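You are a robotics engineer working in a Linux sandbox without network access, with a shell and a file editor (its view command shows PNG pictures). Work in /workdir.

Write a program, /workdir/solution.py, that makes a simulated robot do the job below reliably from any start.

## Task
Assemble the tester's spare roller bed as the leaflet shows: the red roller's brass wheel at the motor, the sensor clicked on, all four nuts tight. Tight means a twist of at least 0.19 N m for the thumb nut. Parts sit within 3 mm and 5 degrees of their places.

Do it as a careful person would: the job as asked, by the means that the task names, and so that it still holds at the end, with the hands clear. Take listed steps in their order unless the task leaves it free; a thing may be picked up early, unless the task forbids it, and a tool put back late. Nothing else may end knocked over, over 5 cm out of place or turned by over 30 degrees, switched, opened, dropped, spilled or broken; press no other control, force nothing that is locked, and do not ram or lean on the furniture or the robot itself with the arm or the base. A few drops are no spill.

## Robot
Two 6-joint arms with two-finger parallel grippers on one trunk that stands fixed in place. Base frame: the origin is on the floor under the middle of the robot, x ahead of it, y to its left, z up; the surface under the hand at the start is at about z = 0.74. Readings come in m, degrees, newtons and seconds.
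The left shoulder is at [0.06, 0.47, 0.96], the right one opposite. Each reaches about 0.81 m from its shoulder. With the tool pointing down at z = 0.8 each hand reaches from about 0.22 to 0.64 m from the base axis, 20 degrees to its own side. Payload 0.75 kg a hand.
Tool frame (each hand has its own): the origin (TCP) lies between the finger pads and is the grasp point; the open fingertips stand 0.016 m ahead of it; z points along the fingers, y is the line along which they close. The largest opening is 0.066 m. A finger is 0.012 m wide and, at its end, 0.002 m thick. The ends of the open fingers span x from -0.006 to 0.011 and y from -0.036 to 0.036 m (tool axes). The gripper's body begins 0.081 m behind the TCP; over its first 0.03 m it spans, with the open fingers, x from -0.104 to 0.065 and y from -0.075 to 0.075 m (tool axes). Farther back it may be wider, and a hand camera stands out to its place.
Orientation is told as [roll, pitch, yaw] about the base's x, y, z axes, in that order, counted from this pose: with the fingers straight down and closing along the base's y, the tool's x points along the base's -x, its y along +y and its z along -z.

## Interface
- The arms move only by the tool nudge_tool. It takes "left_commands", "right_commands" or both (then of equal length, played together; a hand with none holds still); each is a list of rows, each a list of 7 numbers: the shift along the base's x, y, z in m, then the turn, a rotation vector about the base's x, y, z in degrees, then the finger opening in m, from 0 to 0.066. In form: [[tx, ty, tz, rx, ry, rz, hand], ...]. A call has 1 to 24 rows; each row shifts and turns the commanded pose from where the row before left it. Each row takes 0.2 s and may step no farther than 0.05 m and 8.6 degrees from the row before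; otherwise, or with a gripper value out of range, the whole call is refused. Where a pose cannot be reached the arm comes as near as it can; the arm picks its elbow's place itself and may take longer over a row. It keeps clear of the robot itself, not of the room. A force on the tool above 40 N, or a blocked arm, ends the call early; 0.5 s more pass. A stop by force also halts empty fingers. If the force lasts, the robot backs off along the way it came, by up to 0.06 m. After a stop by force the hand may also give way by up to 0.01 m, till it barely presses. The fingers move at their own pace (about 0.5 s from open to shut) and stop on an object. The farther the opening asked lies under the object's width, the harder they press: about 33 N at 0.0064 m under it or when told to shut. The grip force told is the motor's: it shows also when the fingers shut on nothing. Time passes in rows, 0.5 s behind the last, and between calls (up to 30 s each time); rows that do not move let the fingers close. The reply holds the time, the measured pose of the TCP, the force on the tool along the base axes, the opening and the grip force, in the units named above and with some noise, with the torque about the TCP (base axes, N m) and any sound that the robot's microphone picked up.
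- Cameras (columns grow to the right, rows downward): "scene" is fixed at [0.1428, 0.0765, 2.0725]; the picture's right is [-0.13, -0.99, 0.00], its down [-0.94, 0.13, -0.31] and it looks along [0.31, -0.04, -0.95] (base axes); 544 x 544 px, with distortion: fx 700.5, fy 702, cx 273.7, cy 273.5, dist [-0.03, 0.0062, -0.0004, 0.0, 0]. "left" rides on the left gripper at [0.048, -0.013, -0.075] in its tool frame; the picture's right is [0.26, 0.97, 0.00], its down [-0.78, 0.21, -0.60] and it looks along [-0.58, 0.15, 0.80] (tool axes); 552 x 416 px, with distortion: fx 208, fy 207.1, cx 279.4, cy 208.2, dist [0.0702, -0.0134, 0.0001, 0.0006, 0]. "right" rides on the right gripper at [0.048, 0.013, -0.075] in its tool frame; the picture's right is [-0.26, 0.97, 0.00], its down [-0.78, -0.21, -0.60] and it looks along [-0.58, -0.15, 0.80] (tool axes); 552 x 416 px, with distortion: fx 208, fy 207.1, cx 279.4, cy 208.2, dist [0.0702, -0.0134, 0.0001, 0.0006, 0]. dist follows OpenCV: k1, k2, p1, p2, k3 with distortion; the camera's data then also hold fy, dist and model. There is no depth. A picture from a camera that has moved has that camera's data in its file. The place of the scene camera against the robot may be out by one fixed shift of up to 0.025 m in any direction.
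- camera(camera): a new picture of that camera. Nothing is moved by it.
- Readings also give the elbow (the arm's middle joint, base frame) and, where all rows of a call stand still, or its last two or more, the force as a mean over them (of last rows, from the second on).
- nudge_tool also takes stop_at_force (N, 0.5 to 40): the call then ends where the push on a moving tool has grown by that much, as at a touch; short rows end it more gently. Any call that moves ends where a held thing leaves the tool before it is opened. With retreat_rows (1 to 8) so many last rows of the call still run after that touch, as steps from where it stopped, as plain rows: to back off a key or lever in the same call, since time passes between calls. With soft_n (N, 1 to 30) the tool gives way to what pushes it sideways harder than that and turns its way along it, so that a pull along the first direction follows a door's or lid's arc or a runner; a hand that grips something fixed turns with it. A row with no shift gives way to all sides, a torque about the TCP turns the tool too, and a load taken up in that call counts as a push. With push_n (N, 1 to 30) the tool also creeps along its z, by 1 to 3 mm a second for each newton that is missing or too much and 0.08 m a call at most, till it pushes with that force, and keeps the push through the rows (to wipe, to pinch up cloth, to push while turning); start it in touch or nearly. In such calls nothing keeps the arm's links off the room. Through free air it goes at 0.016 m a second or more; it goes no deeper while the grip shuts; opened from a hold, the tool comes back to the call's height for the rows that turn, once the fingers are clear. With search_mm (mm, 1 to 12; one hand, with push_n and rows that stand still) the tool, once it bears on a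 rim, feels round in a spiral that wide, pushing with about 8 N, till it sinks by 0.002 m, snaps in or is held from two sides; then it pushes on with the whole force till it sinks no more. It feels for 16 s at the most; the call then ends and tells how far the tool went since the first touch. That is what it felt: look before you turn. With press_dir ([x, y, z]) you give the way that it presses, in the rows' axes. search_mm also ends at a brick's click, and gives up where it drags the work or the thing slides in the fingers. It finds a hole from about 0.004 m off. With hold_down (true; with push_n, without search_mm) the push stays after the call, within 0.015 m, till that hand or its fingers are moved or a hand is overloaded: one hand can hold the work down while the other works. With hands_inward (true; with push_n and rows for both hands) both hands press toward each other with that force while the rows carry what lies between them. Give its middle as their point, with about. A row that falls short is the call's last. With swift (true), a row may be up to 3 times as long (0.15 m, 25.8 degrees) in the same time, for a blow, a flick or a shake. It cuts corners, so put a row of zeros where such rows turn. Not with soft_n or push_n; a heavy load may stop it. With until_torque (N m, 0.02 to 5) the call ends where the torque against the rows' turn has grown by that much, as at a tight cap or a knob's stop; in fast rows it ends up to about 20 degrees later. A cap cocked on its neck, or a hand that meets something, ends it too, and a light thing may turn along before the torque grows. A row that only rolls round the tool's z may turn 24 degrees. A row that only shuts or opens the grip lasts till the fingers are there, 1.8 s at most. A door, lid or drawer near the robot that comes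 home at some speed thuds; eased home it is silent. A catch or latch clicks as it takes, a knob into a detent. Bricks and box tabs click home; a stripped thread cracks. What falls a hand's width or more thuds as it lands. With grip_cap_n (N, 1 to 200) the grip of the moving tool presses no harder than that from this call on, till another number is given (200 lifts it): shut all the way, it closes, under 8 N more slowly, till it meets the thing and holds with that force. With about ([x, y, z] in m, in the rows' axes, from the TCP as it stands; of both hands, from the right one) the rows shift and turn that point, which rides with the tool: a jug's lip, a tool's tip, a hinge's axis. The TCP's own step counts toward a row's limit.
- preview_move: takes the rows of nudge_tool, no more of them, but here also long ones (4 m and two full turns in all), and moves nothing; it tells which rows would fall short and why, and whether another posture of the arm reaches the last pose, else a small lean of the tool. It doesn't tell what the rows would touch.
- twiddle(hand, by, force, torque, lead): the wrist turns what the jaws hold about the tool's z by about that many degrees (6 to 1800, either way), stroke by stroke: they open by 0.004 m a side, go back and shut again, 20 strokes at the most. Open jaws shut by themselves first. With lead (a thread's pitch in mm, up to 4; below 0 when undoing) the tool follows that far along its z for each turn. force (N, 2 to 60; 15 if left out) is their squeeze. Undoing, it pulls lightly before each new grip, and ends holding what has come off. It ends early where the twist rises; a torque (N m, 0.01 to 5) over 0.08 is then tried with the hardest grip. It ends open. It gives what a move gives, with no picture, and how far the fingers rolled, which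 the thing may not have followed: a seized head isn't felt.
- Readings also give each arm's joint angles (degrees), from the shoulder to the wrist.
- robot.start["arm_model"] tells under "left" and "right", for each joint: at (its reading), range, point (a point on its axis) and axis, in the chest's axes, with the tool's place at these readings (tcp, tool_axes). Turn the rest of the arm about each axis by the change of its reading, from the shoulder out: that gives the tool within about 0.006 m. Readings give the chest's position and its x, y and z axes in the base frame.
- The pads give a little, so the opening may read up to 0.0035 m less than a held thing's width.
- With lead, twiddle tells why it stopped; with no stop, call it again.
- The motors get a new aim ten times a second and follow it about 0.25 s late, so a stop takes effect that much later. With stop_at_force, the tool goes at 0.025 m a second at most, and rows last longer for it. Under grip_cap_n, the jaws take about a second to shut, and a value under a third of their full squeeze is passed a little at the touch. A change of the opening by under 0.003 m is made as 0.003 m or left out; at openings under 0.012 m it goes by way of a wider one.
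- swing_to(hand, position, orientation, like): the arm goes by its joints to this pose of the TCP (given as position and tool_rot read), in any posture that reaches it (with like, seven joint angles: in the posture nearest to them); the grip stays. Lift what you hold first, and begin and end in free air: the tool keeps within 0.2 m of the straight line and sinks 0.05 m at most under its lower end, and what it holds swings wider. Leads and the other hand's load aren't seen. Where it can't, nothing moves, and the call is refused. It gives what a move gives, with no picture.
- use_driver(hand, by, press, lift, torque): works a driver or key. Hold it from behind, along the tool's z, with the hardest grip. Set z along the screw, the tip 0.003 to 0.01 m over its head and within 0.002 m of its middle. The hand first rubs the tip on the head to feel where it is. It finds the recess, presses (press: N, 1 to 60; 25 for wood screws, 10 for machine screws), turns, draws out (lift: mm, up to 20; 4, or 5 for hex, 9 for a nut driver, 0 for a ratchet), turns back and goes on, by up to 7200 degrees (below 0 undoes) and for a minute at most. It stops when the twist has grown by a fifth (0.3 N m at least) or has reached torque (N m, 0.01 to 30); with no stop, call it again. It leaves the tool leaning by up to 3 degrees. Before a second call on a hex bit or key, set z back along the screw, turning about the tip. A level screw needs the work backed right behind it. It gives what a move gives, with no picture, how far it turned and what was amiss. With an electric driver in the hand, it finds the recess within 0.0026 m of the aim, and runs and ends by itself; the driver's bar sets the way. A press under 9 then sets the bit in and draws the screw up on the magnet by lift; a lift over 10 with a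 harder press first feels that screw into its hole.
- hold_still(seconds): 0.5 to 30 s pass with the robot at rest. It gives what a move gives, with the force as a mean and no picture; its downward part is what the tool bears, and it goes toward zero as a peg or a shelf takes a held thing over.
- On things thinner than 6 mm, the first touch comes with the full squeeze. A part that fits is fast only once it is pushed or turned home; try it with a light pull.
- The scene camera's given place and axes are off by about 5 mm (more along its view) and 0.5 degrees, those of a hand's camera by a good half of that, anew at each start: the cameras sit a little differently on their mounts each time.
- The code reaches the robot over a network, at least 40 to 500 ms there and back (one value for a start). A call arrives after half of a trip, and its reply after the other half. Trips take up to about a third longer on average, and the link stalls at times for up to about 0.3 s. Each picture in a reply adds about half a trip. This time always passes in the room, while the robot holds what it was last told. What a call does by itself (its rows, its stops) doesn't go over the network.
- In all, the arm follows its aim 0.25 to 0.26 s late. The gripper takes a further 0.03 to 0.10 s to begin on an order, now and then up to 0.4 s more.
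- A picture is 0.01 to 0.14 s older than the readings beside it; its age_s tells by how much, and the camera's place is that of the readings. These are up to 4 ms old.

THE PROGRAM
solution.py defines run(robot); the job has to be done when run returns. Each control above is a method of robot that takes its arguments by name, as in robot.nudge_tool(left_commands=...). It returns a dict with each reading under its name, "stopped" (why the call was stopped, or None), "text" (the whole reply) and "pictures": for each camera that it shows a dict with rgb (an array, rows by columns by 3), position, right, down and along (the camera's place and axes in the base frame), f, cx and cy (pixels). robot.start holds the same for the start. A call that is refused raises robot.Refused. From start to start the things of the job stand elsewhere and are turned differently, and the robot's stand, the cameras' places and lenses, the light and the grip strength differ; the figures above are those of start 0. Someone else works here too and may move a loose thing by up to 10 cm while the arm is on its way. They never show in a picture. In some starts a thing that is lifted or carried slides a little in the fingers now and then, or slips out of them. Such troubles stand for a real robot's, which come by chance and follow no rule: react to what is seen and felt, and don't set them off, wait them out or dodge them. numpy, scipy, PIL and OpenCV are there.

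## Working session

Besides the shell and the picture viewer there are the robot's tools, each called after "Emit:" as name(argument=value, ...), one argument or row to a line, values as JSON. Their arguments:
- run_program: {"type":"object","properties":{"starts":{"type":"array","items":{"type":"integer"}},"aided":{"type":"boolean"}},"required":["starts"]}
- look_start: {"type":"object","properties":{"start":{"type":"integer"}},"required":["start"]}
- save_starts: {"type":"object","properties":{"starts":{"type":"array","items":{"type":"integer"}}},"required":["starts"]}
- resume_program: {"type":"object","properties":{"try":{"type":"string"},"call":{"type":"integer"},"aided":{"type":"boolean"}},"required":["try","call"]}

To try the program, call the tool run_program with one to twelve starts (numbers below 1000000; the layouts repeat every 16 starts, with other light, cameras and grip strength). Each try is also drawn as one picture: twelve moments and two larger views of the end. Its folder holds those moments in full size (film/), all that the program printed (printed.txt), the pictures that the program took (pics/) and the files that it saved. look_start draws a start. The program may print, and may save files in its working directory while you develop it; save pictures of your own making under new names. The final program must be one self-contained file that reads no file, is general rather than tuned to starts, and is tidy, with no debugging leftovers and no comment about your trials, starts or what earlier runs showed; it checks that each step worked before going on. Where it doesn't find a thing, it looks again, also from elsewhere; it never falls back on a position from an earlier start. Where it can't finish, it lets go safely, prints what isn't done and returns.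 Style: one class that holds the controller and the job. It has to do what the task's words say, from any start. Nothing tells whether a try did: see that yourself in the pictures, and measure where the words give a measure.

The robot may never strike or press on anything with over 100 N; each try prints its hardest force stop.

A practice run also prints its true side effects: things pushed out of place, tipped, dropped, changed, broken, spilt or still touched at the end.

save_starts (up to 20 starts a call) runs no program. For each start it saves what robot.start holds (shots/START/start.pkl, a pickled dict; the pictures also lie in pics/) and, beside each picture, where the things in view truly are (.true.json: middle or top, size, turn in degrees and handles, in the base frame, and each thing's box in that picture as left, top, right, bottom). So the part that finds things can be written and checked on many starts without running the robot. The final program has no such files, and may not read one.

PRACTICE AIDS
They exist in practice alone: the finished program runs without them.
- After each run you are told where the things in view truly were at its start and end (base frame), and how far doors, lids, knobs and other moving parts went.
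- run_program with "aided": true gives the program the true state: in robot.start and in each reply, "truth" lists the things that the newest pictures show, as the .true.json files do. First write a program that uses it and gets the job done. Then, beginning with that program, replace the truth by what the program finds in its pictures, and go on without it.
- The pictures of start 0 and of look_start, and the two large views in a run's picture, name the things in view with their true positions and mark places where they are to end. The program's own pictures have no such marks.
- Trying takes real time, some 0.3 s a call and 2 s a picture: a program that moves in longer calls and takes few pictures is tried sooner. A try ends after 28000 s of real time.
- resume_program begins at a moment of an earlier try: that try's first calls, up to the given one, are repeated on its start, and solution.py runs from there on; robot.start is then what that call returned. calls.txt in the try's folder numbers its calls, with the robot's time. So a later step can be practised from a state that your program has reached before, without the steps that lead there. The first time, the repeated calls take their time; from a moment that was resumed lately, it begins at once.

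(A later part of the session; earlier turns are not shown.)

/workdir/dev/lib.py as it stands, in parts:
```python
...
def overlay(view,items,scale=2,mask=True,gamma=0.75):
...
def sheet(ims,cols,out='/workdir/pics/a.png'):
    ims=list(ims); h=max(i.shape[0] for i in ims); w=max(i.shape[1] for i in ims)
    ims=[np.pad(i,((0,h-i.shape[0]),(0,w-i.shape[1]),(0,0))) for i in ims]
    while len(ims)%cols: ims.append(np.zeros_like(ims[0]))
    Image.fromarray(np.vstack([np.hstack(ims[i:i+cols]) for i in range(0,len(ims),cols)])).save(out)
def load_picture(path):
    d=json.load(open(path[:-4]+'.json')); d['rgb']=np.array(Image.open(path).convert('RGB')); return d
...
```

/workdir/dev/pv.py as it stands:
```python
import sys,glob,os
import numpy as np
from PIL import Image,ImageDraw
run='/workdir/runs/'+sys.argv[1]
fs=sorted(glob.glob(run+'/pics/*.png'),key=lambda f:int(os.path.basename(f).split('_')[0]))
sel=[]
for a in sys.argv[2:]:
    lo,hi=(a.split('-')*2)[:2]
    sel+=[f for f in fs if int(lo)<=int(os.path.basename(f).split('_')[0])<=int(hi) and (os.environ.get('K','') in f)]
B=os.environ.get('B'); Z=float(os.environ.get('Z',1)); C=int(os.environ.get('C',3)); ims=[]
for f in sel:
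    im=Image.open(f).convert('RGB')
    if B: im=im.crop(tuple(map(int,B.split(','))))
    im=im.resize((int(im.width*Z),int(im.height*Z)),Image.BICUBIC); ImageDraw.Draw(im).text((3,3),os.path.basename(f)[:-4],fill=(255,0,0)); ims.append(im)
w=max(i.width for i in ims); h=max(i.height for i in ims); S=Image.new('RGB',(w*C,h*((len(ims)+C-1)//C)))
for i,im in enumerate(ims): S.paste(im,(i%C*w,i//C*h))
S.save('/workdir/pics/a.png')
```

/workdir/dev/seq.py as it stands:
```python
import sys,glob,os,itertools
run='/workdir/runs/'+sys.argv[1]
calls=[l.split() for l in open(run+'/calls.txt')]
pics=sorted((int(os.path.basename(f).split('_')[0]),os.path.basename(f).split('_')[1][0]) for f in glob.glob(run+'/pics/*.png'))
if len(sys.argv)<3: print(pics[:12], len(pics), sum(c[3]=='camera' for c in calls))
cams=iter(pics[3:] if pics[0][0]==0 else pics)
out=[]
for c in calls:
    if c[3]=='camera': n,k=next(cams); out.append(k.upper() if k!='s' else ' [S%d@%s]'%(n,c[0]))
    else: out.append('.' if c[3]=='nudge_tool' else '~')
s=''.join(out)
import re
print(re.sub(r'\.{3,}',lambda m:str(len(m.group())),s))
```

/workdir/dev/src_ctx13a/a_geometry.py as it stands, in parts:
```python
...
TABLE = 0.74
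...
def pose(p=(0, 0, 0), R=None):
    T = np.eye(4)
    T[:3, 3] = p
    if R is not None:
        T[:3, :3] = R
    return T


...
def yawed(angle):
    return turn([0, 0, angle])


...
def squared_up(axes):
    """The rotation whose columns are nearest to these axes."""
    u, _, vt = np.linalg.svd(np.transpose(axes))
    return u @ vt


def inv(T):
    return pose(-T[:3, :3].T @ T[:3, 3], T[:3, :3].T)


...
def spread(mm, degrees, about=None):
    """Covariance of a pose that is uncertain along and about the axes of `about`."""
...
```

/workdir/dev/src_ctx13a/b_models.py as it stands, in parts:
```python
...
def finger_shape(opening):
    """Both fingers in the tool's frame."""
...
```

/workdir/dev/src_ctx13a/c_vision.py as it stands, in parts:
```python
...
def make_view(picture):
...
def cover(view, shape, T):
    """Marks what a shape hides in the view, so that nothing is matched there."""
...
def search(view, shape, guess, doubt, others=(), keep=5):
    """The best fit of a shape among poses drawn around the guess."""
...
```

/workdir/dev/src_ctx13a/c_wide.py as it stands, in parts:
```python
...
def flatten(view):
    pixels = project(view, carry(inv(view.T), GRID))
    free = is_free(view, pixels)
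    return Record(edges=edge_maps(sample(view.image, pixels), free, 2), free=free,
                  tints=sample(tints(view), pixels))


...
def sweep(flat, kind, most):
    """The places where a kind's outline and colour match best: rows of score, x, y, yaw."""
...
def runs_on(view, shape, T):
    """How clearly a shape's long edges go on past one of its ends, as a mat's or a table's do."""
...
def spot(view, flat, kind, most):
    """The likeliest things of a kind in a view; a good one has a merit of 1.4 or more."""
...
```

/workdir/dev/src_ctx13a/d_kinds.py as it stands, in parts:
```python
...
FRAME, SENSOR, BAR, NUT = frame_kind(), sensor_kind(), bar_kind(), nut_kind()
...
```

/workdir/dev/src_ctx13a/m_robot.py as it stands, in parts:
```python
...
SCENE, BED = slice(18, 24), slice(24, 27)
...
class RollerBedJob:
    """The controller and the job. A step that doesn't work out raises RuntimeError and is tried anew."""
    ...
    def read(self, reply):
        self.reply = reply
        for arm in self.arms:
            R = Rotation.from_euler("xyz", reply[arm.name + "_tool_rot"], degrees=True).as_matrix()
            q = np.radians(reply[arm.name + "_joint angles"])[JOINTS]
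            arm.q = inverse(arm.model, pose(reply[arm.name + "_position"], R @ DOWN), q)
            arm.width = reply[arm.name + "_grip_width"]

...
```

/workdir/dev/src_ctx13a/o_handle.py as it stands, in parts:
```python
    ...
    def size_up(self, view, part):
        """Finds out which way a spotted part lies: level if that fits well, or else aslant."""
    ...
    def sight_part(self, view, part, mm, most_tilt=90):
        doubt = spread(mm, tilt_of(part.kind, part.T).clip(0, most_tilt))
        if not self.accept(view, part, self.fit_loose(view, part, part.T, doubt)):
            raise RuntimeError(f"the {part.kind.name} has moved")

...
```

View /workdir/pics/a.png

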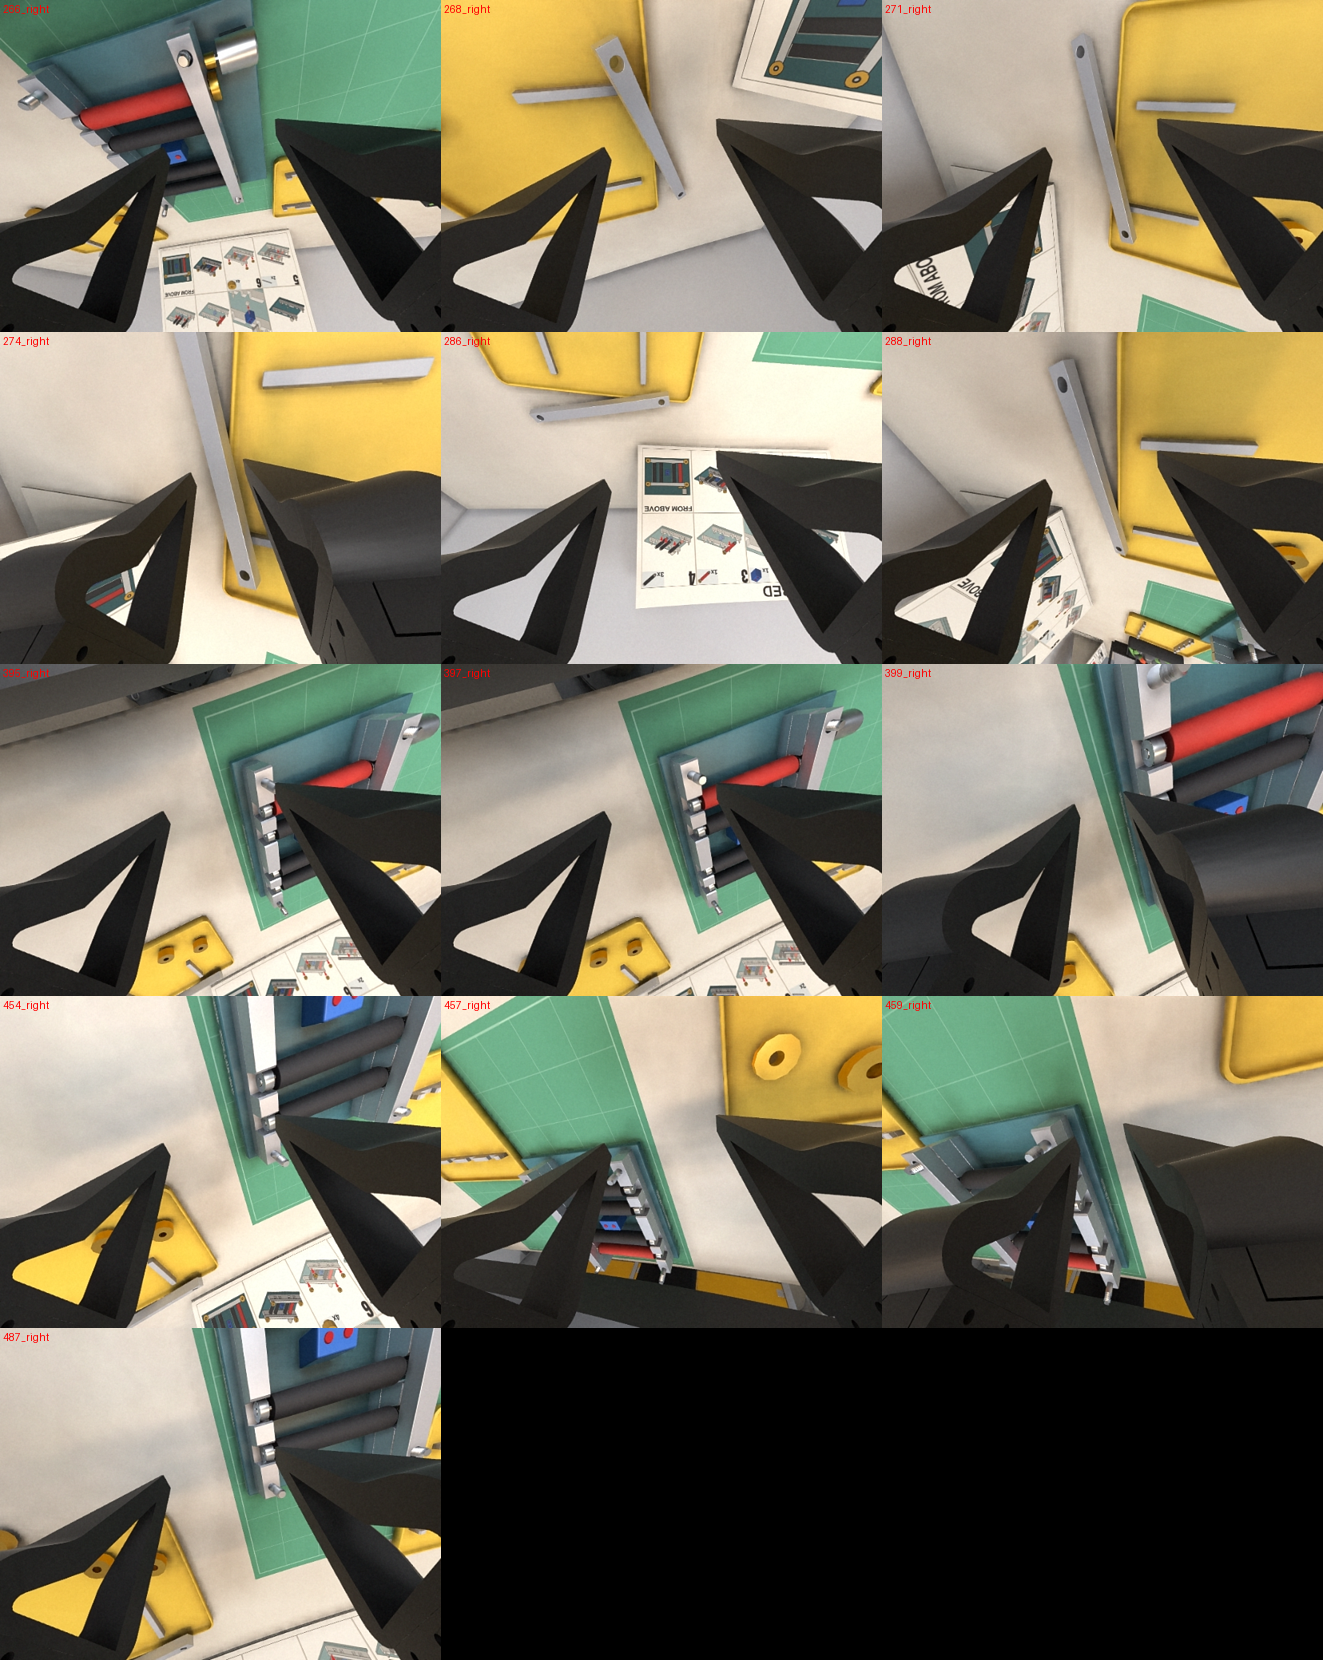

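```bash
cd /workdir; cat src/m_robot.py
```

```text
JOINTS = [0, 1, 3, 4, 5, 6]
EASY_RANGE = np.radians([[-165, -95, 10, -100, 20, -168], [165, 66, 165, 100, 118, 168]])
FRICTION_LEAD = 0.9 * np.radians([0.2, 0.83, 0.45, 0.13, 0.26, 0.22])
STIFFNESS = np.array([43, 265, 227, 10.4, 37, 10.4])
WRIST_BEHIND_TOOL, WRIST_REACH, ARM_LENGTH = 0.2, 0.59, 0.601
GRIPPER_BODY = [(x, y * s, -0.09) for x, y in ((0.065, 0.075), (-0.065, 0.075), (-0.104, 0.04))
                for s in (-1, 1)] + [(0.08, 0, -0.065)]
WORK_AREA = lattice(np.arange(0.26, 0.7, 0.03), np.arange(-0.5, 0.42, 0.03), [TABLE])
WAIST_LEAD = np.radians(5)
STAND_EDGE = 0.124, 0.8045
WIDE_OPEN = 0.066
FAIR_MERIT, GOOD_MERIT = 1.15, 1.3
TRAVEL_HEIGHT = TABLE + 0.12
STROKE, SLOW_FROM, LEAST_TURN, NUT_GAPE = 300, 2000, 1700, 0.037
SURE_TWIST, FULL_TWIST = 0.27, 0.36
SCENE, BED = slice(18, 24), slice(24, 27)
FELL_SHORT = "the arm can't get there"
WARNINGS = ("leant on", "the arm touches something"), ("short by", FELL_SHORT)


def stand_gap(T, opening):
    """The room between a hand, taken as six balls, and the edge of the robot's stand."""
    balls = np.array([(0, opening / 2 + 0.006, -0.032, 0.08), (0, opening / 2 + 0.002, -0.079, 0.098),
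                      (-0.079, 0.038, -0.13, 0.077)])
    balls = np.r_[balls, balls * (1, -1, 1, 1)]
    beyond = (carry(T, balls[:, :3])[:, ::2] - STAND_EDGE).clip(0)
    return (np.linalg.norm(beyond, axis=1) - balls[:, 3]).min()


def finger_ends(opening):
    """Corners around the two fingertips, in the tool's frame."""
    return lattice((-0.006, 0.009), (-opening / 2 - 0.007, opening / 2 + 0.007), [FINGERTIPS[2]])


def frame_at(x, y, yaw):
    return pose((x, y, PLATE_TOP), yawed(yaw))


class RollerBedJob:
    """The controller and the job. A step that doesn't work out raises RuntimeError and is tried anew."""

    def __init__(self, robot):
        self.robot = robot
        self.left, self.right = self.arms = self.new_arm("left", 1), self.new_arm("right", -1)
        self.read(robot.start)
        for arm in self.arms:
            reading, arm.aim = forward(arm.model, arm.q)[0], arm.q
            arm.mount = inv(reading) @ make_view(robot.start["pictures"][arm.name]).T
            arm.told_mount = arm.mount
        self.parts, self.fitted, self.misses, self.trays = [], [], [], np.zeros((0, 3))
        self.least_merit, self.attempt, self.dropped = FAIR_MERIT, 0, set()
        self.whim = np.random.default_rng(0)  # keeps a part from being laid the same way over and over
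        self.reset_state()

    def reset_state(self):
        """Per arm six joint offsets and a shift, the scene camera's error, the frame's x, y and yaw."""
        arm_doubt = np.r_[np.radians([1, 1, 1, 2.5, 2.5, 2.5]), [4 * MM] * 3]
        scene_doubt = np.r_[[15 * MM] * 3, np.radians([0.5] * 3)]
        self.doubt = np.diag(np.r_[arm_doubt, arm_doubt, scene_doubt, 1, 1, 1] ** 2)
        self.state, self.calibrated = np.zeros(27), False

    def new_arm(self, name, side):
        told, chest = self.robot.start["arm_model"][name], self.robot.start["chest position"]
        model = Record(zero=np.radians(told["at"])[JOINTS], axes=unit(np.array(told["axis"]))[JOINTS],
                       points=np.add(told["point"], chest)[JOINTS],
                       limits=np.radians(np.add(told["range"], (1.5, -1.5)))[JOINTS].T,
                       home=pose(np.add(told["tcp"], chest), squared_up(told["tool_axes"])))
        first = 0 if side > 0 else 9
        return Record(name=name, side=side, model=model, shoulder=model.points[1], sag=np.zeros(6),
                      offsets=slice(first, first + 6), shift=slice(first + 6, first + 9),
                      opening=WIDE_OPEN, held=None, parked=False)

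    # Where the hands truly are

    def read(self, reply):
        self.reply = reply
        for arm in self.arms:
            R = Rotation.from_euler("xyz", reply[arm.name + "_tool_rot"], degrees=True).as_matrix()
            q = np.radians(reply[arm.name + "_joint angles"])[JOINTS]
            arm.q = inverse(arm.model, pose(reply[arm.name + "_position"], R @ DOWN), q)
            arm.width = reply[arm.name + "_grip_width"]

    def tool(self, arm, q=None, state=None):
        q, state = arm.q if q is None else q, self.state if state is None else state
        return pose(state[arm.shift]) @ forward(arm.model, q + state[arm.offsets])[0]

    def wrist_for(self, arm, goal):
        """The way from the shoulder to the wrist when the tool is at the goal."""
        return carry(goal, (0, 0, -WRIST_BEHIND_TOOL)) - self.state[arm.shift] - arm.shoulder

    def stretch(self, arm, goal):
        return np.linalg.norm(self.wrist_for(arm, goal))

    def joints_for(self, arm, goal, q=None):
        """The joint angles that bring the tool to the goal, or as near as the arm is long."""
        offsets, wrist = self.state[arm.offsets], self.wrist_for(arm, goal)
        if q is None:
            roll = wrap(heading(-goal[:3, 0]) - heading(wrist))
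            q = np.array([-arm.side * heading(wrist), 0.25, 1.35, 0, 1.55, arm.side * roll])
        short = unit(wrist) * max(0, np.linalg.norm(wrist) - ARM_LENGTH)
        return inverse(arm.model, pose(-self.state[arm.shift] - short) @ goal, q + offsets) - offsets

    def reaches(self, arm, goal, rises=(0,)):
        """Whether the tool can take this pose, raised by each of these heights."""
        if any(self.stretch(arm, pose(UP * rise) @ goal) > WRIST_REACH for rise in rises):
            return False
        q = self.joints_for(arm, goal)
        in_range = np.all((EASY_RANGE[0] < q) & (q < EASY_RANGE[1]))
        return in_range and stand_gap(forward(arm.model, q)[0], 0.04) > 4 * MM

    def awkwardness(self, arm, goal, rises):
        if not self.reaches(arm, goal, rises):
            return np.inf
        return (10 * (1 + goal[2, 2]) + 0.1 * self.joints_for(arm, goal)[5] ** 2
                + 50 * max(0, self.stretch(arm, goal) - 0.565)
                + 50 * max(0, 0.025 - stand_gap(goal, 0.03)))

    def leaning(self, arm, point, yaw=None, rises=(0,)):
        """The most upright pose at a point; by default the camera is on the shoulder's side."""
        outward = heading(point - arm.shoulder)
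        upright = yawed(outward if yaw is None else yaw) @ DOWN
        for lean in np.radians(np.arange(0, 60, 2)):
            goal = pose(point, turn(yawed(outward) @ (0, -lean, 0)) @ upright)
            if self.reaches(arm, goal, rises):
                return goal
        raise RuntimeError("a place is out of reach")

    # Moving

    def allowed(self, arm, q, margin):
        """The aim q, moved off the robot's stand and into the joints' ranges."""
        T, opening = forward(arm.model, q)[0], max(arm.opening, arm.width)
        while stand_gap(T, opening) < margin:
            T[0, 3] += MM
        return inverse(arm.model, T, q).clip(*arm.model.limits)

    def rest(self, arm):
        """Aims the arm at where it is, which makes its commanded pose known again."""
        arm.aim = self.allowed(arm, arm.q + arm.sag, 2 * MM)
        T = forward(arm.model, arm.aim)[0]
        angles = Rotation.from_matrix(T[:3, :3] @ DOWN).as_euler("xyz", degrees=True)
        self.read(self.robot.swing_to(hand=arm.name, position=T[:3, 3].tolist(),
                                      orientation=angles.tolist(),
                                      like=self.reply[arm.name + "_joint angles"]))

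    def send(self, aims, margin=0, most_turn=8.4, **options):
        """Plays joint aims, given by arm name; returns why they weren't all played, or None."""
        arms = [arm for arm in self.arms if arm.name in aims]
        steps = []
        for arm in arms:
            path = [arm.aim] + [self.allowed(arm, q, margin) for q in aims[arm.name]]
            poses = [forward(arm.model, q)[0] for q in path]
            steps.append([gap(A, B) for A, B in zip(poses, poses[1:])])
            arm.aim, arm.parked = path[-1], False
        steps = np.array(steps)
        steps[..., 3:] = np.degrees(steps[..., 3:])
        lengths = np.linalg.norm(steps.reshape(len(arms), -1, 2, 3), axis=3) / (0.048, most_turn)
        pieces = lengths.max((0, 2)).astype(int) + 1
        steps = np.repeat(steps / pieces[:, None], pieces, axis=1)
        for first in range(0, steps.shape[1], 24):
            rows = {arm.name + "_commands": [[*row, arm.opening] for row in own.tolist()]
                    for arm, own in zip(arms, steps[:, first:first + 24])}
            self.read(self.robot.nudge_tool(**rows, **options))
            remarks = [meaning for words, meaning in WARNINGS if words in self.reply["text"]]
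            trouble = self.reply["stopped"] or next(iter(remarks), None)
            if trouble:
                for arm in self.arms:
                    self.rest(arm)
                return trouble
        return None

    def route(self, arm, goal, q, step, count=1):
        """Joint angles along the straight way from q to the goal."""
        start, end = self.tool(arm, q)[:3, 3], self.joints_for(arm, goal)
        if np.abs(gap(self.tool(arm, end), goal)).max() > 0.02:
            raise RuntimeError("a place is out of reach")
        line = goal[:3, 3] - start
        count = max(count, int(max(np.linalg.norm(line) / step, np.abs(end - q).max() / 0.12)) + 1)
        path = []
        for t in np.arange(1, count + 1) / count:
            blend = q + t * (end - q)
            T = pose(start + t * line, self.tool(arm, blend)[:3, :3])
            path.append(self.joints_for(arm, T, blend))
        return path

    def aims_along(self, arm, path):
        """Aims that lead each joint through its friction and make up for its sag."""
        way = np.clip(np.diff([arm.q, *path], axis=0) * len(path) / np.radians(0.12), -1, 1)
        lead = way * FRICTION_LEAD
        return np.array([arm.q + lead[0], *(path + lead), path[-1] + lead[-1], path[-1]]) + arm.sag

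    def move(self, arm, *goals, step=0.03, free=True):
        """Takes the tool through the goals; a move in free air also shows how the arm sags."""
        for margin in (0, 0.012, 0.035):
            path = [arm.q]
            for goal in goals:
                path += self.route(arm, goal, path[-1], step)
            trouble = self.send({arm.name: self.aims_along(arm, path[1:])}, margin)
            if trouble != FELL_SHORT:
                break
        if trouble:
            raise RuntimeError(trouble)
        if free:
            arm.sag = arm.sag + (arm.aim - arm.sag - arm.q) * (0.4 if len(path) < 5 else 0.7)

    def give(self, arm):
        """How far the joints' aims have to lead for each newton of downward push."""
        return -forward(arm.model, arm.q)[1][2] / STIFFNESS

    def press(self, arm, *newtons):
        """Bears straight down with each of these forces in turn, from where the tool is."""
        self.send({arm.name: arm.q + arm.sag + np.outer(newtons, self.give(arm))})

    def roll(self, arm, degrees, step=23, **options):
        """Turns the last joint alone, clockwise as seen from above; False if it was stopped."""
        angles = np.r_[np.linspace(0, degrees, int(abs(degrees) / step) + 2)[1:], degrees, degrees]
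        aims = arm.aim - np.outer(np.radians(angles), arm.side * np.eye(6)[5])
        return not self.send({arm.name: aims}, most_turn=24, **options)

    def settle(self, arm, goal, within=1.5 * MM, tries=5):
        """Repeats a move until the tool rests close to the goal."""
        for _ in range(tries):
            error = gap(self.tool(arm), goal)
            if np.linalg.norm(error * (1, 1, 0.5, 0.03, 0.03, 0.03)) < within:
                return
            self.move(arm, goal)

    def raised(self, arm, T, height):
        """The pose lifted to at least this height, and drawn in as far as the reach demands."""
        T = pose(UP * max(0, height - T[2, 3])) @ T
        inward = unit((arm.shoulder - T[:3, 3]) * (1, 1, 0))
        for distance in np.arange(0, 0.1, 0.004):
            if self.reaches(arm, pose(distance * inward) @ T):
                return pose(distance * inward) @ T
        return T

    def travel(self, arm, goal):
        here = self.tool(arm)
        self.move(arm, self.raised(arm, here, TRAVEL_HEIGHT), self.raised(arm, goal, TRAVEL_HEIGHT),
                  goal, step=0.04)

    def park(self, but=None):
        for arm in self.arms:
            if arm is not but and not arm.parked:
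                self.travel(arm, self.leaning(arm, np.array([0.3, 0.48 * arm.side, 1.0])))
                arm.parked = True

    def grip(self, arm, opening, **options):
        arm.opening = opening
        rows = {arm.name + "_commands": [[0, 0, 0, 0, 0, 0, opening]] * 3}
        self.read(self.robot.nudge_tool(**rows, **options))

    # Seeing

    def look(self, arm=None):
        """A view from a hand's camera, or else from the scene camera."""
        name = arm.name if arm else "scene"
        view = make_view(self.robot.camera(camera=name)["pictures"][name])
        view.arm, view.told = arm, view.T
        if arm:
            view.q = arm.q = inverse(arm.model, view.told @ inv(arm.told_mount), arm.q)
            cover(view, finger_shape(arm.width), inv(arm.mount))
        view.T = self.eye(view, self.state)
        if not arm:
            for other in self.arms:
                cover(view, self.bulk(other), inv(view.T))
        return view

    def bulk(self, arm):
        """An arm as three rough solids."""
        tool, cube = self.tool(arm), 0.04 * lattice((-1, 1), (-1, 1), (-1, 1))
        elbow, wrist = self.reply[arm.name + "_elbow"], carry(tool, (0, 0, -WRIST_BEHIND_TOOL))
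        hand = np.r_[GRIPPER_BODY, cube / 2, cube + (0.07, 0, -0.08)]
        ends = cube + arm.shoulder, cube + elbow, cube + wrist, carry(tool, hand)
        return Record(solids=[np.vstack(link) for link in zip(ends, ends[1:])])

    def eye(self, view, state):
        if view.arm:
            return self.tool(view.arm, view.q, state) @ view.arm.mount
        return pose(state[SCENE][:3]) @ view.told @ pose(R=turn(state[SCENE][3:]))

    def bed(self, state=None):
        return frame_at(*(self.state if state is None else state)[BED])

    def bed_shape(self):
        return joined([(FRAME.shape, pose())] + [(part.kind.shape, part.seat) for part in self.fitted])

    def find_fingers(self, arm):
        """Learns from the open fingers in its picture how the camera sits on the hand."""
        view = make_view(self.robot.camera(camera=arm.name)["pictures"][arm.name])
        fit = search(view, finger_shape(arm.width), inv(arm.told_mount), spread(3, 0.3))
        if fit.score > 0.65:
            arm.mount = inv(fit.T)
        return fit.score > 0.65

    def foresee(self, view, state):
        """The frame's pose in the view, how it depends on the state, and what the state misses."""
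        T = inv(self.eye(view, state)) @ self.bed(state)
        slopes = [untwist(inv(T) @ inv(self.eye(view, x)) @ self.bed(x)) * 1e5
                  for x in state + 1e-5 * np.eye(len(state))]
        return T, np.transpose(slopes), spread(0.7, 0.2, about=inv(T))

    def sight_frame(self, view):
        """Fits the frame in a view and corrects the state; returns its pose as seen, or None."""
        T, H, noise = self.foresee(view, self.state)
        held = view.arm and view.arm.held
        others = [(held.kind.shape, inv(view.arm.mount @ T) @ held.in_hand)] if held else []
        fit = search(view, self.bed_shape(), T, H @ self.doubt @ H.T + noise, others)
        if fit.score < 0.42 - 0.007 * len(self.fitted) or fit.support < 40:
            return None
        noise = noise + np.linalg.inv(fit.information + np.eye(6))
        state = self.state
        for _ in range(3):
            T, H, _ = self.foresee(view, state)
            gain = self.doubt @ H.T @ np.linalg.inv(H @ self.doubt @ H.T + noise)
            state = self.state + gain @ (untwist(inv(T) @ fit.T) + H @ (state - self.state))
        self.state, self.doubt = state, self.doubt - gain @ H @ self.doubt
        view.T = self.eye(view, state)
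        return view.T @ fit.T

    def loosen_frame(self, mm, degrees):
        self.doubt[BED, BED] += np.diag([mm * MM, mm * MM, np.radians(degrees)]) ** 2
```

```bash
cd /workdir; cat dev/hook.py; sed -n 1,117p src/a_geometry.py | sed -n 14,117p
```

```text
exec(open('/workdir/dev/lib.py').read())
import traceback
NOTHING=object(); LOG=[]; WATCH=True
def say(*a):
    print(*a,file=open('log.txt','a'))
class Counted:
    def __init__(s,robot,n=0): s._r=robot; s.n=n; s.start=robot.start; s.Refused=robot.Refused; s.truth=[]; s.last=None
    def __getattr__(s,k):
        f=getattr(s._r,k)
        def g(**kw):
            t=time.time()
            try: r=f(**kw)
            except s.Refused as e: say(s.n,'REFUSED',k,str(e)[:200]); raise
            s.n+=1; s.last=r; print(s.n,k,'%.2f'%t,'%.2f'%(time.time()-t),r.get('time'),file=open('times.txt','a'))
            if r.get('truth'): s.truth=r['truth']
            if 'JOB' in globals() and hasattr(JOB,'state'): pickle.dump((s.n,k,kw,{a:b for a,b in r.items() if a not in('pictures','text')},[(a.aim,a.sag) for a in JOB.arms],JOB.state,[f.name for f in traceback.extract_stack() if f.filename=='all.py']),open('calls.pkl','ab'))
            if r.get('stopped') and 'torque grew' not in r['stopped']: say(s.n,'STOPPED',r['stopped'][:110],[f.name for f in traceback.extract_stack() if f.filename=='all.py'][-4:])
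            for l in r.get('text','').splitlines():
                if k!='camera' and not l.startswith(('time','left_','right_','chest','left joints','right joints','stopped','stops so far')): say(s.n,'TEXT',l[:200])
            return r
        return g
_search=search
_joined=joined
def joined(placed):
    r=_joined(placed); r.placed=placed; return r
def N(): return JOB.robot.n if 'JOB' in globals() else 0
def search(view,shape,guess,doubt,others=(),**k):
    t=time.time(); fit=_search(view,shape,guess,doubt,others,**k)
    i=len(LOG); LOG.append(1)
    say(N(),'   fit%d'%i,getattr(shape,'name','frame' if hasattr(shape,'placed') else 'fingers'),'score %.2f sup %.0f'%(fit.score,fit.support),mmdeg(untwist(inv(guess)@fit.T)))
    os.makedirs('fits',exist_ok=True)
    d={k:v for k,v in vars(view).items() if k not in('image','arm','rgb','free')}
    d['rgb']=cv2.imencode('.jpg',view.rgb,[1,95])[1]; d['free']=cv2.imencode('.png',view.free.astype(np.uint8))[1]
    nm=lambda s:getattr(s,'name',None) or s
    if hasattr(shape,'placed'): shape=Record(placed=[(a.name,T.copy()) for a,T in shape.placed])
    pickle.dump((d,nm(shape),guess,doubt,[(nm(s),T) for s,T in others],fit),open('fits/%03d.pkl'%i,'wb'))
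    return fit
def truth_pose(o):
    T=pose(o['centre'],yawed(np.radians(o['yaw']))); n=o['name']
    if 'frame' in n: T=T@pose((0,-0.0185,0)); T[2,3]=PLATE_TOP
    up={'speed sensor':0.0117,'thumb nut':0.0075,'clamp bar':0.0058}.get(n,0)
    return T@pose((0,-0.008*(n=='drive roller'),up))
class Pk(pickle.Pickler):
    def persistent_id(s,o):
        for n,k in KINDS.items():
            if o is k: return n
class Un(pickle.Unpickler):
    def persistent_load(s,n): return KINDS[n]
def checkpoint(job,name):
    r=job.robot; d=dict(vars(job)); d.pop('robot'); Pk(open('ck_%s.pkl'%name,'wb')).dump((d,r.n,r.truth))
def restore(robot,path):
    global JOB
    d,n,tr=Un(open(path,'rb')).load(); JOB=job=RollerBedJob.__new__(RollerBedJob); vars(job).update(d); job.robot=Counted(robot,n); job.robot.truth=tr; return job
def tell_truth(j,names=None):
    j.look(); tr=j.robot.truth; F=[truth_pose(o) for o in tr if 'frame' in o['name']]
    for o in tr:
        if F and o['name'] in KINDS and o['name']!='roller bed frame':
            p=carry(inv(F[0]),o['centre'])*1e3
            if abs(p[0])<130 and abs(p[1])<100 and (names is None or names in o['name']): say('   TRUE',o['name'],p,'yaw %.0f'%wrap(o['yaw']-np.degrees(heading(F[0][:3,0])),360),'tilt',o['tilt'])
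def watch(name,before=None,after=None):
    f=getattr(RollerBedJob,name)
    def g(s,*a,**k):
        if before:
            m=before(s,*a,**k)
            if m is not None: say(N(),name,*m)
        try: r=f(s,*a,**k)
        except Setback as e:
            if not getattr(e,'told',0): e.told=1; say(N(),'SETBACK in',name,':',e)
            raise
        if after and after(s,r,*a,**k)[0] is not NOTHING: say(N(),' ',name,'->',*after(s,r,*a,**k))
        return r
    setattr(RollerBedJob,name,g)
def _ck(s,tag): checkpoint(s,str(N())); return tag,'t%.0f'%s.reply['time']
def lean_of(T): return 'lean %.0f roll %.0f yaw %.0f'%(np.degrees(np.arccos(np.clip(-T[2,2],-1,1))),np.degrees(np.arcsin(T[2,1])),np.degrees(heading(-T[:3,0])))
watch('fit_part',lambda s,k,seat:_ck(s,'==== %s %s'%(k.name,seat[:2,3]*1e3)))
watch('screw_down',lambda s,n:_ck(s,'===='),lambda s,r,n:('turned %.0f'%n.turned,))
watch('bring_frame_near',lambda s:_ck(s,'===='),lambda s,r:(s.state[BED],'unhandy %.1f'%s.unhandiness(s.state[BED][None])[0]))
watch('calibrate',lambda s:('====',)); watch('recover',lambda s:_ck(s,''))
watch('best_spot',None,lambda s,r:(s.state[BED],r[0],'%.1f'%r[1])); watch('find_frame',None,lambda s,r:(s.state[BED],))
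watch('spot_parts',None,lambda s,r,v,k:[v.arm.name if v.arm else 'scene']+['%s(%.0f %.0f %.2f)'%(p.kind.name[:1]+p.kind.name[-3:],*p.T[:2,3]*1e3,p.merit) for p in s.parts])
watch('pick',lambda s,a,p,g:(a.name,p.T[:3,3]*1e3,'tilt %.0f'%np.degrees(np.arccos(min(1,p.T[2,2]))),lean_of(p.T@g)),lambda s,r,a,p,g:(a.width,mmdeg(untwist(g@p.in_hand))))
watch('free_place',None,lambda s,r,a:(r[:3,3],lean_of(r)))
watch('lower',None,lambda s,r,a,g,h:(r,mmdeg(gap(pose(UP*h)@g,s.tool(a))),lean_of(g),s.reply[a.name+'_force']))
watch('looks_seated',None,lambda s,r,*a:(r,)); watch('holds_fast',None,lambda s,r,*a:(r,))
watch('run_nut',None,lambda s,r,a,n:(a.name,r,'%.0f'%n.turned,a.width,s.twist_on(a))); watch('wring_nut',None,lambda s,r,a:(r,a.width))
for _n in('move','press','take_nut','take_frame','sight_part','sight_held','aim_at','hover','find'): watch(_n)
def run(robot):
    global JOB
    t=time.time(); JOB=j=RollerBedJob(Counted(robot)); j.assemble(); tell_truth(j); say('END t%.0f real %.0f cpu %.0f'%(j.reply['time'],time.time()-t,time.process_time()))
def load_calls(run):
    f=open('/workdir/runs/%s/calls.pkl'%run,'rb'); out=[]
    while True:
        try: out.append(Record(**dict(zip('n k kw r arms state stack'.split(),pickle.load(f)))))
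        except EOFError: return out
watch('make_room',None,lambda s,r,v,b:(r,b.T[:3,3]*1e3)); watch('slide',None,lambda s,r,a,p,w:(p*1e3,w*1e3,lean_of(s.tool(a))))
watch('feel_frame',None,lambda s,r,h:((s.state[BED]*(1e3,1e3,57.3)).round(1),*[np.round(s.reply[a.name+'_force']) for a in s.arms]))
watch('fetch')

watch('check_grip'); watch('accept',None,lambda s,r,v,p,f,*a:(r,'%.2f'%f.score,p.T[:3,3]*1e3,'tilt %.0f'%np.degrees(np.arccos(min(1,p.T[2,2])))) if not r or len(p.lifts)>1 else (NOTHING,))
watch('stays_seated',None,lambda s,r,*a:(r,))
watch('sidestep',None,lambda s,r,v,p,g:('%.0f'%((inv(g)@r)[1,3]*1e3),))
watch('note',lambda s,p,v:None,lambda s,r,p,v:('STRAY',p.kind.name,'%.2f'%p.merit,carry(inv(s.bed()),p.T[:3,3])*1e3) if len(p.lifts)>1 else (NOTHING,))
MM = 0.001
TABLE = 0.74
PLATE_TOP = TABLE + 13 * MM
REACH_AHEAD = 0.2, 0.71
DOWN = np.diag([-1.0, 1.0, -1.0])
UP = np.array([0.0, 0.0, 1.0])
FINGERTIPS = np.array([0.0, 0.0, 0.016])


# Poses

def pose(p=(0, 0, 0), R=None):
    T = np.eye(4)
    T[:3, 3] = p
    if R is not None:
        T[:3, :3] = R
    return T


def turn(vector):
    return cv2.Rodrigues(np.array(vector, float))[0]


def yawed(angle):
    return turn([0, 0, angle])


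def heading(v):
    return np.arctan2(v[1], v[0])


def wrap(angle, period=2 * np.pi):
    return (angle + period / 2) % period - period / 2


def unit(v):
    return v / (np.linalg.norm(v, axis=-1, keepdims=True) + 1e-15)


def lattice(*values):
    return np.array(list(product(*values)))


def squared_up(axes):
    """The rotation whose columns are nearest to these axes."""
    u, _, vt = np.linalg.svd(np.transpose(axes))
    return u @ vt


def inv(T):
    return pose(-T[:3, :3].T @ T[:3, 3], T[:3, :3].T)


def carry(T, points):
    return np.asarray(points, float) @ T[:3, :3].T + T[:3, 3]


def twist(x):
    return pose(x[:3], turn(x[3:]))


def untwist(T):
    return np.r_[T[:3, 3], Rotation.from_matrix(T[:3, :3]).as_rotvec()]


def gap(A, B):
    """The shift and the turn, in base axes, that lead from pose A to pose B."""
    return untwist(pose(B[:3, 3] - A[:3, 3], B[:3, :3] @ A[:3, :3].T))


def spread(mm, degrees, about=None):
    """Covariance of a pose that is uncertain along and about the axes of `about`."""
    sigma = np.r_[np.broadcast_to(mm, 3) * MM, np.radians(np.broadcast_to(degrees, 3))]
    A = np.eye(6)
    if about is not None:
        A[:3, :3] = A[3:, 3:] = about[:3, :3]
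        A[:3, 3:] = np.cross(about[:3, 3], about[:3, :3].T).T
    return A @ np.diag(sigma ** 2) @ A.T


def forward(arm, q):
    """The tool's pose and Jacobian at joint angles q."""
    R, t, axes, points = np.eye(3), np.zeros(3), [], []
    for axis, point, angle in zip(arm.axes, arm.points, q - arm.zero):
        axes.append(R @ axis)
        points.append(R @ point + t)
        R = R @ turn(axis * angle)
        t = points[-1] - R @ point
    T = pose(t, R) @ arm.home
    return T, np.vstack([np.cross(axes, T[:3, 3] - points).T, np.transpose(axes)])


def inverse(arm, goal, q):
    """The joint angles next to q that bring the tool to the goal."""
    for _ in range(30):
        T, J = forward(arm, q)
        error = gap(T, goal)
        if np.abs(error).max() < 1e-6:
            break
        step = np.linalg.solve(J.T @ J + 1e-6 * np.eye(6), J.T @ error)
        q = q + step * min(1, 0.4 / np.abs(step).max())
    return q
```

```bash
cd /workdir; cat > dev/t85.py <<'E'
exec(open('/workdir/dev/lib.py').read())
run='/workdir/runs/053_start250/pics/'
for n in ('097','283','284','293','294','329','361','393'):
    v=make_view(load_picture(run+n+'_scene.png')); v.arm=None
    fl=flatten(v); f=spot(v,fl,BAR,9); m=sweep(fl,BAR,9)
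    print(n,' | '.join('%.0f %.0f m%.2f (%.2f r%.2f)'%(*p.T[:2,3]*1e3,p.merit,mm[0],runs_on(v,BAR.shape,inv(v.T)@p.T)) for p,mm in zip(f,m) if p.merit>1.0))
# hand views
ims=[]
for n in ('286','288'):
    v=make_view(load_picture(run+n+'_right.png')); v.arm=None
    cover(v,finger_shape(.066),inv(pose((0.048,0.013,-0.075),squared_up([[-0.26,0.97,0],[-0.78,-0.21,-0.6],[-0.58,-0.15,0.8]]))))
    best=[]
    for st in BAR.stances+[T for T,_ in BAR.tumbles]:
        T=pose((.682,-.343,TABLE),yawed(np.radians(-77)))@st
        f=search(v,BAR.shape,inv(v.T)@T,spread((12,12,10),(3,6,6))); best.append(f); W=v.T@f.T
        print(n,'%.2f %.0f'%(f.score,f.support),W[:3,3]*1e3,W[2,:3])
    ims.append(overlay(v,[(BAR.shape,max(best,key=evidence).T,(255,0,0))],1))
sheet(ims,2)
E
python3 dev/t85.py
```

```text
097 372 43 m1.73 (0.97 r0.21) | 592 -440 m1.70 (0.91 r0.01) | 371 -80 m1.88 (0.90 r0.01) | 686 -334 m1.26 (0.73 r0.09) | 310 -112 m1.03 (0.62 r0.65) | 466 -113 m1.02 (0.59 r0.63)
283 375 44 m1.73 (0.95 r0.20) | 370 -80 m1.78 (0.86 r0.01) | 697 -337 m1.16 (0.71 r0.14) | 310 -112 m1.04 (0.63 r0.65) | 464 -113 m1.02 (0.60 r0.63) | 622 -16 m1.04 (0.56 r0.03)
284 375 44 m1.74 (0.95 r0.19) | 370 -80 m1.78 (0.86 r0.01) | 697 -338 m1.18 (0.71 r0.13) | 310 -112 m1.04 (0.63 r0.65) | 462 -113 m1.01 (0.60 r0.65) | 622 -16 m1.02 (0.56 r0.08)
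293 375 44 m1.74 (0.94 r0.19) | 370 -80 m1.78 (0.86 r0.01) | 697 -337 m1.17 (0.70 r0.14) | 310 -112 m1.04 (0.63 r0.65) | 466 -113 m1.01 (0.60 r0.64) | 623 -16 m1.02 (0.56 r0.07)
294 375 44 m1.73 (0.94 r0.21) | 370 -80 m1.78 (0.86 r0.02) | 697 -337 m1.16 (0.70 r0.14) | 310 -112 m1.04 (0.63 r0.66) | 470 -113 m1.01 (0.59 r0.64) | 622 -16 m1.03 (0.56 r0.06)
329 375 44 m1.74 (0.95 r0.20) | 370 -80 m1.78 (0.86 r0.02) | 697 -337 m1.16 (0.71 r0.15) | 310 -112 m1.04 (0.63 r0.65) | 464 -113 m1.01 (0.60 r0.64)
361 375 44 m1.74 (0.95 r0.19) | 370 -80 m1.78 (0.86 r0.02) | 697 -337 m1.16 (0.71 r0.15) | 310 -112 m1.03 (0.63 r0.66) | 464 -113 m1.02 (0.60 r0.63) | 622 -16 m1.03 (0.56 r0.07)
393 375 44 m1.73 (0.95 r0.20) | 370 -80 m1.78 (0.86 r0.01) | 697 -337 m1.17 (0.71 r0.14) | 310 -112 m1.04 (0.63 r0.65) | 460 -113 m1.00 (0.60 r0.66) | 622 -16 m1.02 (0.56 r0.08)
286 0.70 149 [ 680.88 -351.07  758.94] [-0.02 -0.16  0.99]
286 0.53 96 [ 684.69 -349.98  750.9 ] [-0.01 -1.   -0.04]
286 0.74 159 [ 680.65 -351.06  759.71] [-0.03 -0.22  0.98]
286 0.60 128 [ 681.26 -350.93  762.  ] [-0.04  0.33  0.94]
288 0.81 170 [ 687.33 -344.06  760.86] [-0.06 -0.18  0.98]
288 0.69 125 [ 686.06 -343.27  764.98] [ 0.01 -1.    0.02]
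288 0.83 174 [ 687.34 -344.04  760.88] [-0.06 -0.21  0.98]
288 0.49 103 [ 683.06 -344.2   764.37] [-0.02  0.17  0.99]
```

View /workdir/pics/a.png

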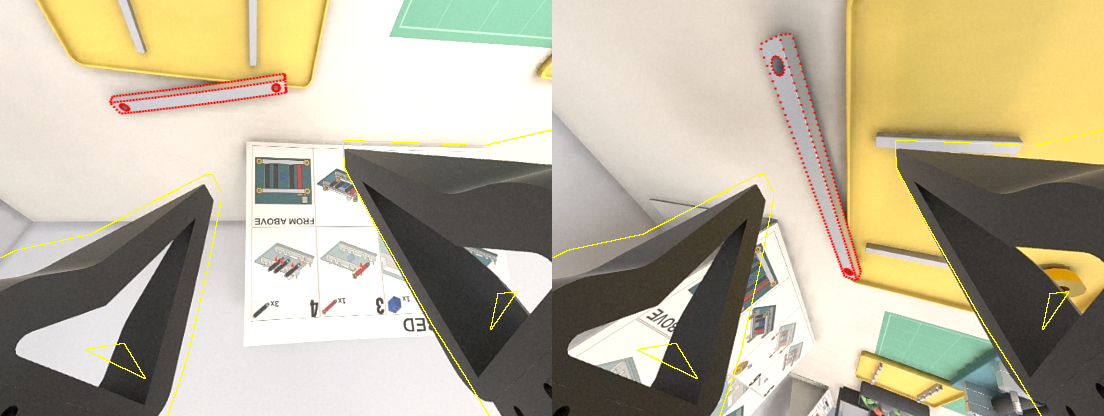

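```bash
cd /workdir; cat > dev/t86.py <<'E'
exec(open('/workdir/dev/lib.py').read())
run='/workdir/runs/053_start250/pics/'
def hand(n):
    v=make_view(load_picture(run+n+'_right.png')); v.arm=None
    cover(v,finger_shape(.066),inv(pose((0.048,0.013,-0.075),squared_up([[-0.26,0.97,0],[-0.78,-0.21,-0.6],[-0.58,-0.15,0.8]])))); return v
j=RollerBedJob.__new__(RollerBedJob); j.parts=[]; j.fitted=[]; j.attempt=1; j.misses=[]; j.state=np.zeros(27); j.state[BED]=5,5,0
_s=search
def search(v,*a,**k):
    f=_s(v,*a,**k); W=v.T@f.T; print('    %.2f %.0f'%(f.score,f.support),W[:3,3]*1e3,W[2,:3]); return f
a,b=hand('286'),hand('288')
for dx,dy in ((0,0),(.004,.005),(-.004,-.005)):
    F=pose((.682+dx,-.348+dy,TABLE),yawed(np.radians(-77)))
    p=Record(kind=BAR,T=F@BAR.stances[0],footing=F,lifts=[pose()],on_frame=False)
    print(j.size_up(a,p),p.T[:3,3]*1e3,p.T[2,:3])
    p.T=pose((.0065,.007,.001))@p.T
    try: j.sight_part(b,p,3)
    except RuntimeError as e: print(e)
E
python3 dev/t86.py; python3 dev/seq.py 053_start252 x | fold -w 200 | tail -12
```

```text
    0.44 92 [ 680.26 -351.12  758.83] [-0.02 -0.    1.  ]
    0.51 94 [ 684.19 -349.95  752.94] [-0.03 -1.   -0.  ]
    0.73 156 [ 681.   -351.01  758.83] [-0.02 -0.23  0.97]
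    0.42 88 [ 682.52 -350.73  760.12] [-0.02  0.23  0.97]
True [ 681.   -351.01  758.83] [-0.02 -0.23  0.97]
    0.82 174 [ 687.28 -344.    761.02] [-0.06 -0.22  0.97]
    0.43 92 [ 680.57 -351.08  758.19] [-0.01 -0.    1.  ]
    0.49 89 [ 684.84 -349.88  751.22] [-0.02 -1.   -0.  ]
    0.73 156 [ 681.1  -351.    758.58] [-0.02 -0.23  0.97]
    0.42 88 [ 682.83 -350.69  759.42] [-0.02  0.23  0.97]
True [ 681.1  -351.    758.58] [-0.02 -0.23  0.97]
    0.82 173 [ 687.28 -344.    761.01] [-0.06 -0.22  0.97]
    0.44 94 [ 679.95 -351.14  759.48] [-0.03 -0.    1.  ]
    0.51 95 [ 683.85 -350.03  753.83] [-0.04 -1.   -0.  ]
    0.73 156 [ 680.91 -351.03  759.06] [-0.02 -0.23  0.97]
    0.42 88 [ 682.2  -350.76  760.77] [-0.02  0.23  0.97]
True [ 680.91 -351.03  759.06] [-0.02 -0.23  0.97]
    0.82 174 [ 687.27 -344.    761.04] [-0.06 -0.22  0.97]
~L~R.. [S8@7].L.L.L..R.R.R. [S28@22] [S29@23]..L4R24 [S71@56].R.R.R5R.R.R7R10L.L.L3L..L.L3L6L4L..L.L.L3L.L.L6L4L.L.L.L3L.L.L..L4L..L.L.L4L.L.L3L4L..R.R.R5R..R.R6R4R..R6 [S271@234].R.R.R12 [S291@253].R
.R.R3R.R.R3R4R.R.R.R3R.R.R12R7R5R5R7R5R6R6R5~~3R15R.R.R3R.R.R12L9L~~.. [S464@418] [S465@419]3L~~.. [S474@428] [S475@429].R.R.R3R.R5R7R~~8~L~R [S517@470].L.L.L3R.R.R. [S533@486] [S534@487].R.R.R3R.R.R1
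4L13L10L7L6L6L6L7L4~~3L13L12L12L13L14L11R.R.R3R.R.R12R7R6R10R6R6R10R9R6~~..R13L~~. [S839@784] [S840@785] [S841@786].R.R.R.R.R..L~~. [S858@803] [S859@804] [S860@805].R.R.R.R.R.R..L~~.~L~R [S883@828].L.
L.L3R.R.R. [S899@844] [S900@845] [S901@846].R.R.R.R.R.R..L.L.L.L.L.L.L.L.L~~. [S936@881] [S937@882] [S938@883].R.R.R.R.R.R..L.L.L.L~~. [S963@908] [S964@909] [S965@910].R.R.R.R.R.R..L.L.L.L.L.L..R~~.~L
~R [S1001@946].L.L.L3R.R.R. [S1017@962] [S1018@963] [S1019@964].R.R.R.R.R.R..L.L.L.L.L.L~~. [S1048@993] [S1049@994].R.R~~. [S1057@1002] [S1058@1003] [S1059@1004].R.R.R.R.R~~.~L~R [S1077@1022].L.L.L3R.
R.R. [S1093@1038] [S1094@1039] [S1095@1040].L~~.
```

View /workdir/runs/053_start252/film.png

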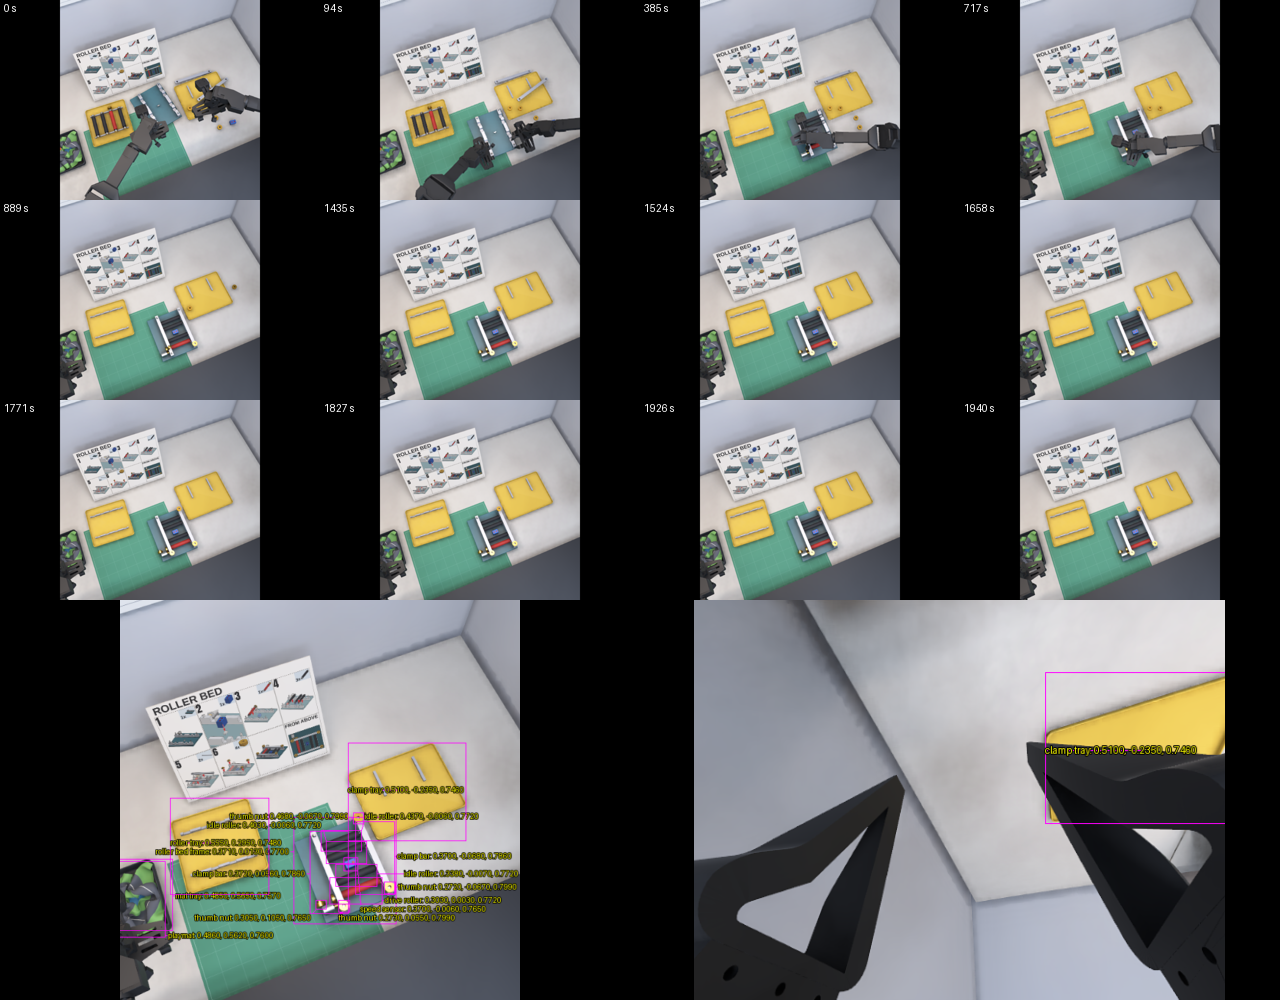

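```bash
cd /workdir; ls runs/053_start252/pics/*.png | sed 's/.*\///; s/.png//' | sort -n | awk -F_ '$1>560 && $1<870' | tr '\n' ' '; C=4 Z=0.62 python3 dev/pv.py 053_start252 533-565 815-856
```

```text
564_left 578_left 589_left 598_left 605_left 612_left 619_left 628_left 638_left 652_left 665_left 679_left 693_left 708_left 721_right 723_right 725_right 729_right 731_right 733_right 747_right 755_right 762_right 773_right 780_right 788_right 799_right 809_right 820_right 835_left 839_scene 840_scene 841_scene 843_right 845_right 847_right 849_right 851_right 854_left 858_scene 859_scene 860_scene 862_right 864_right 866_right 868_right 
```

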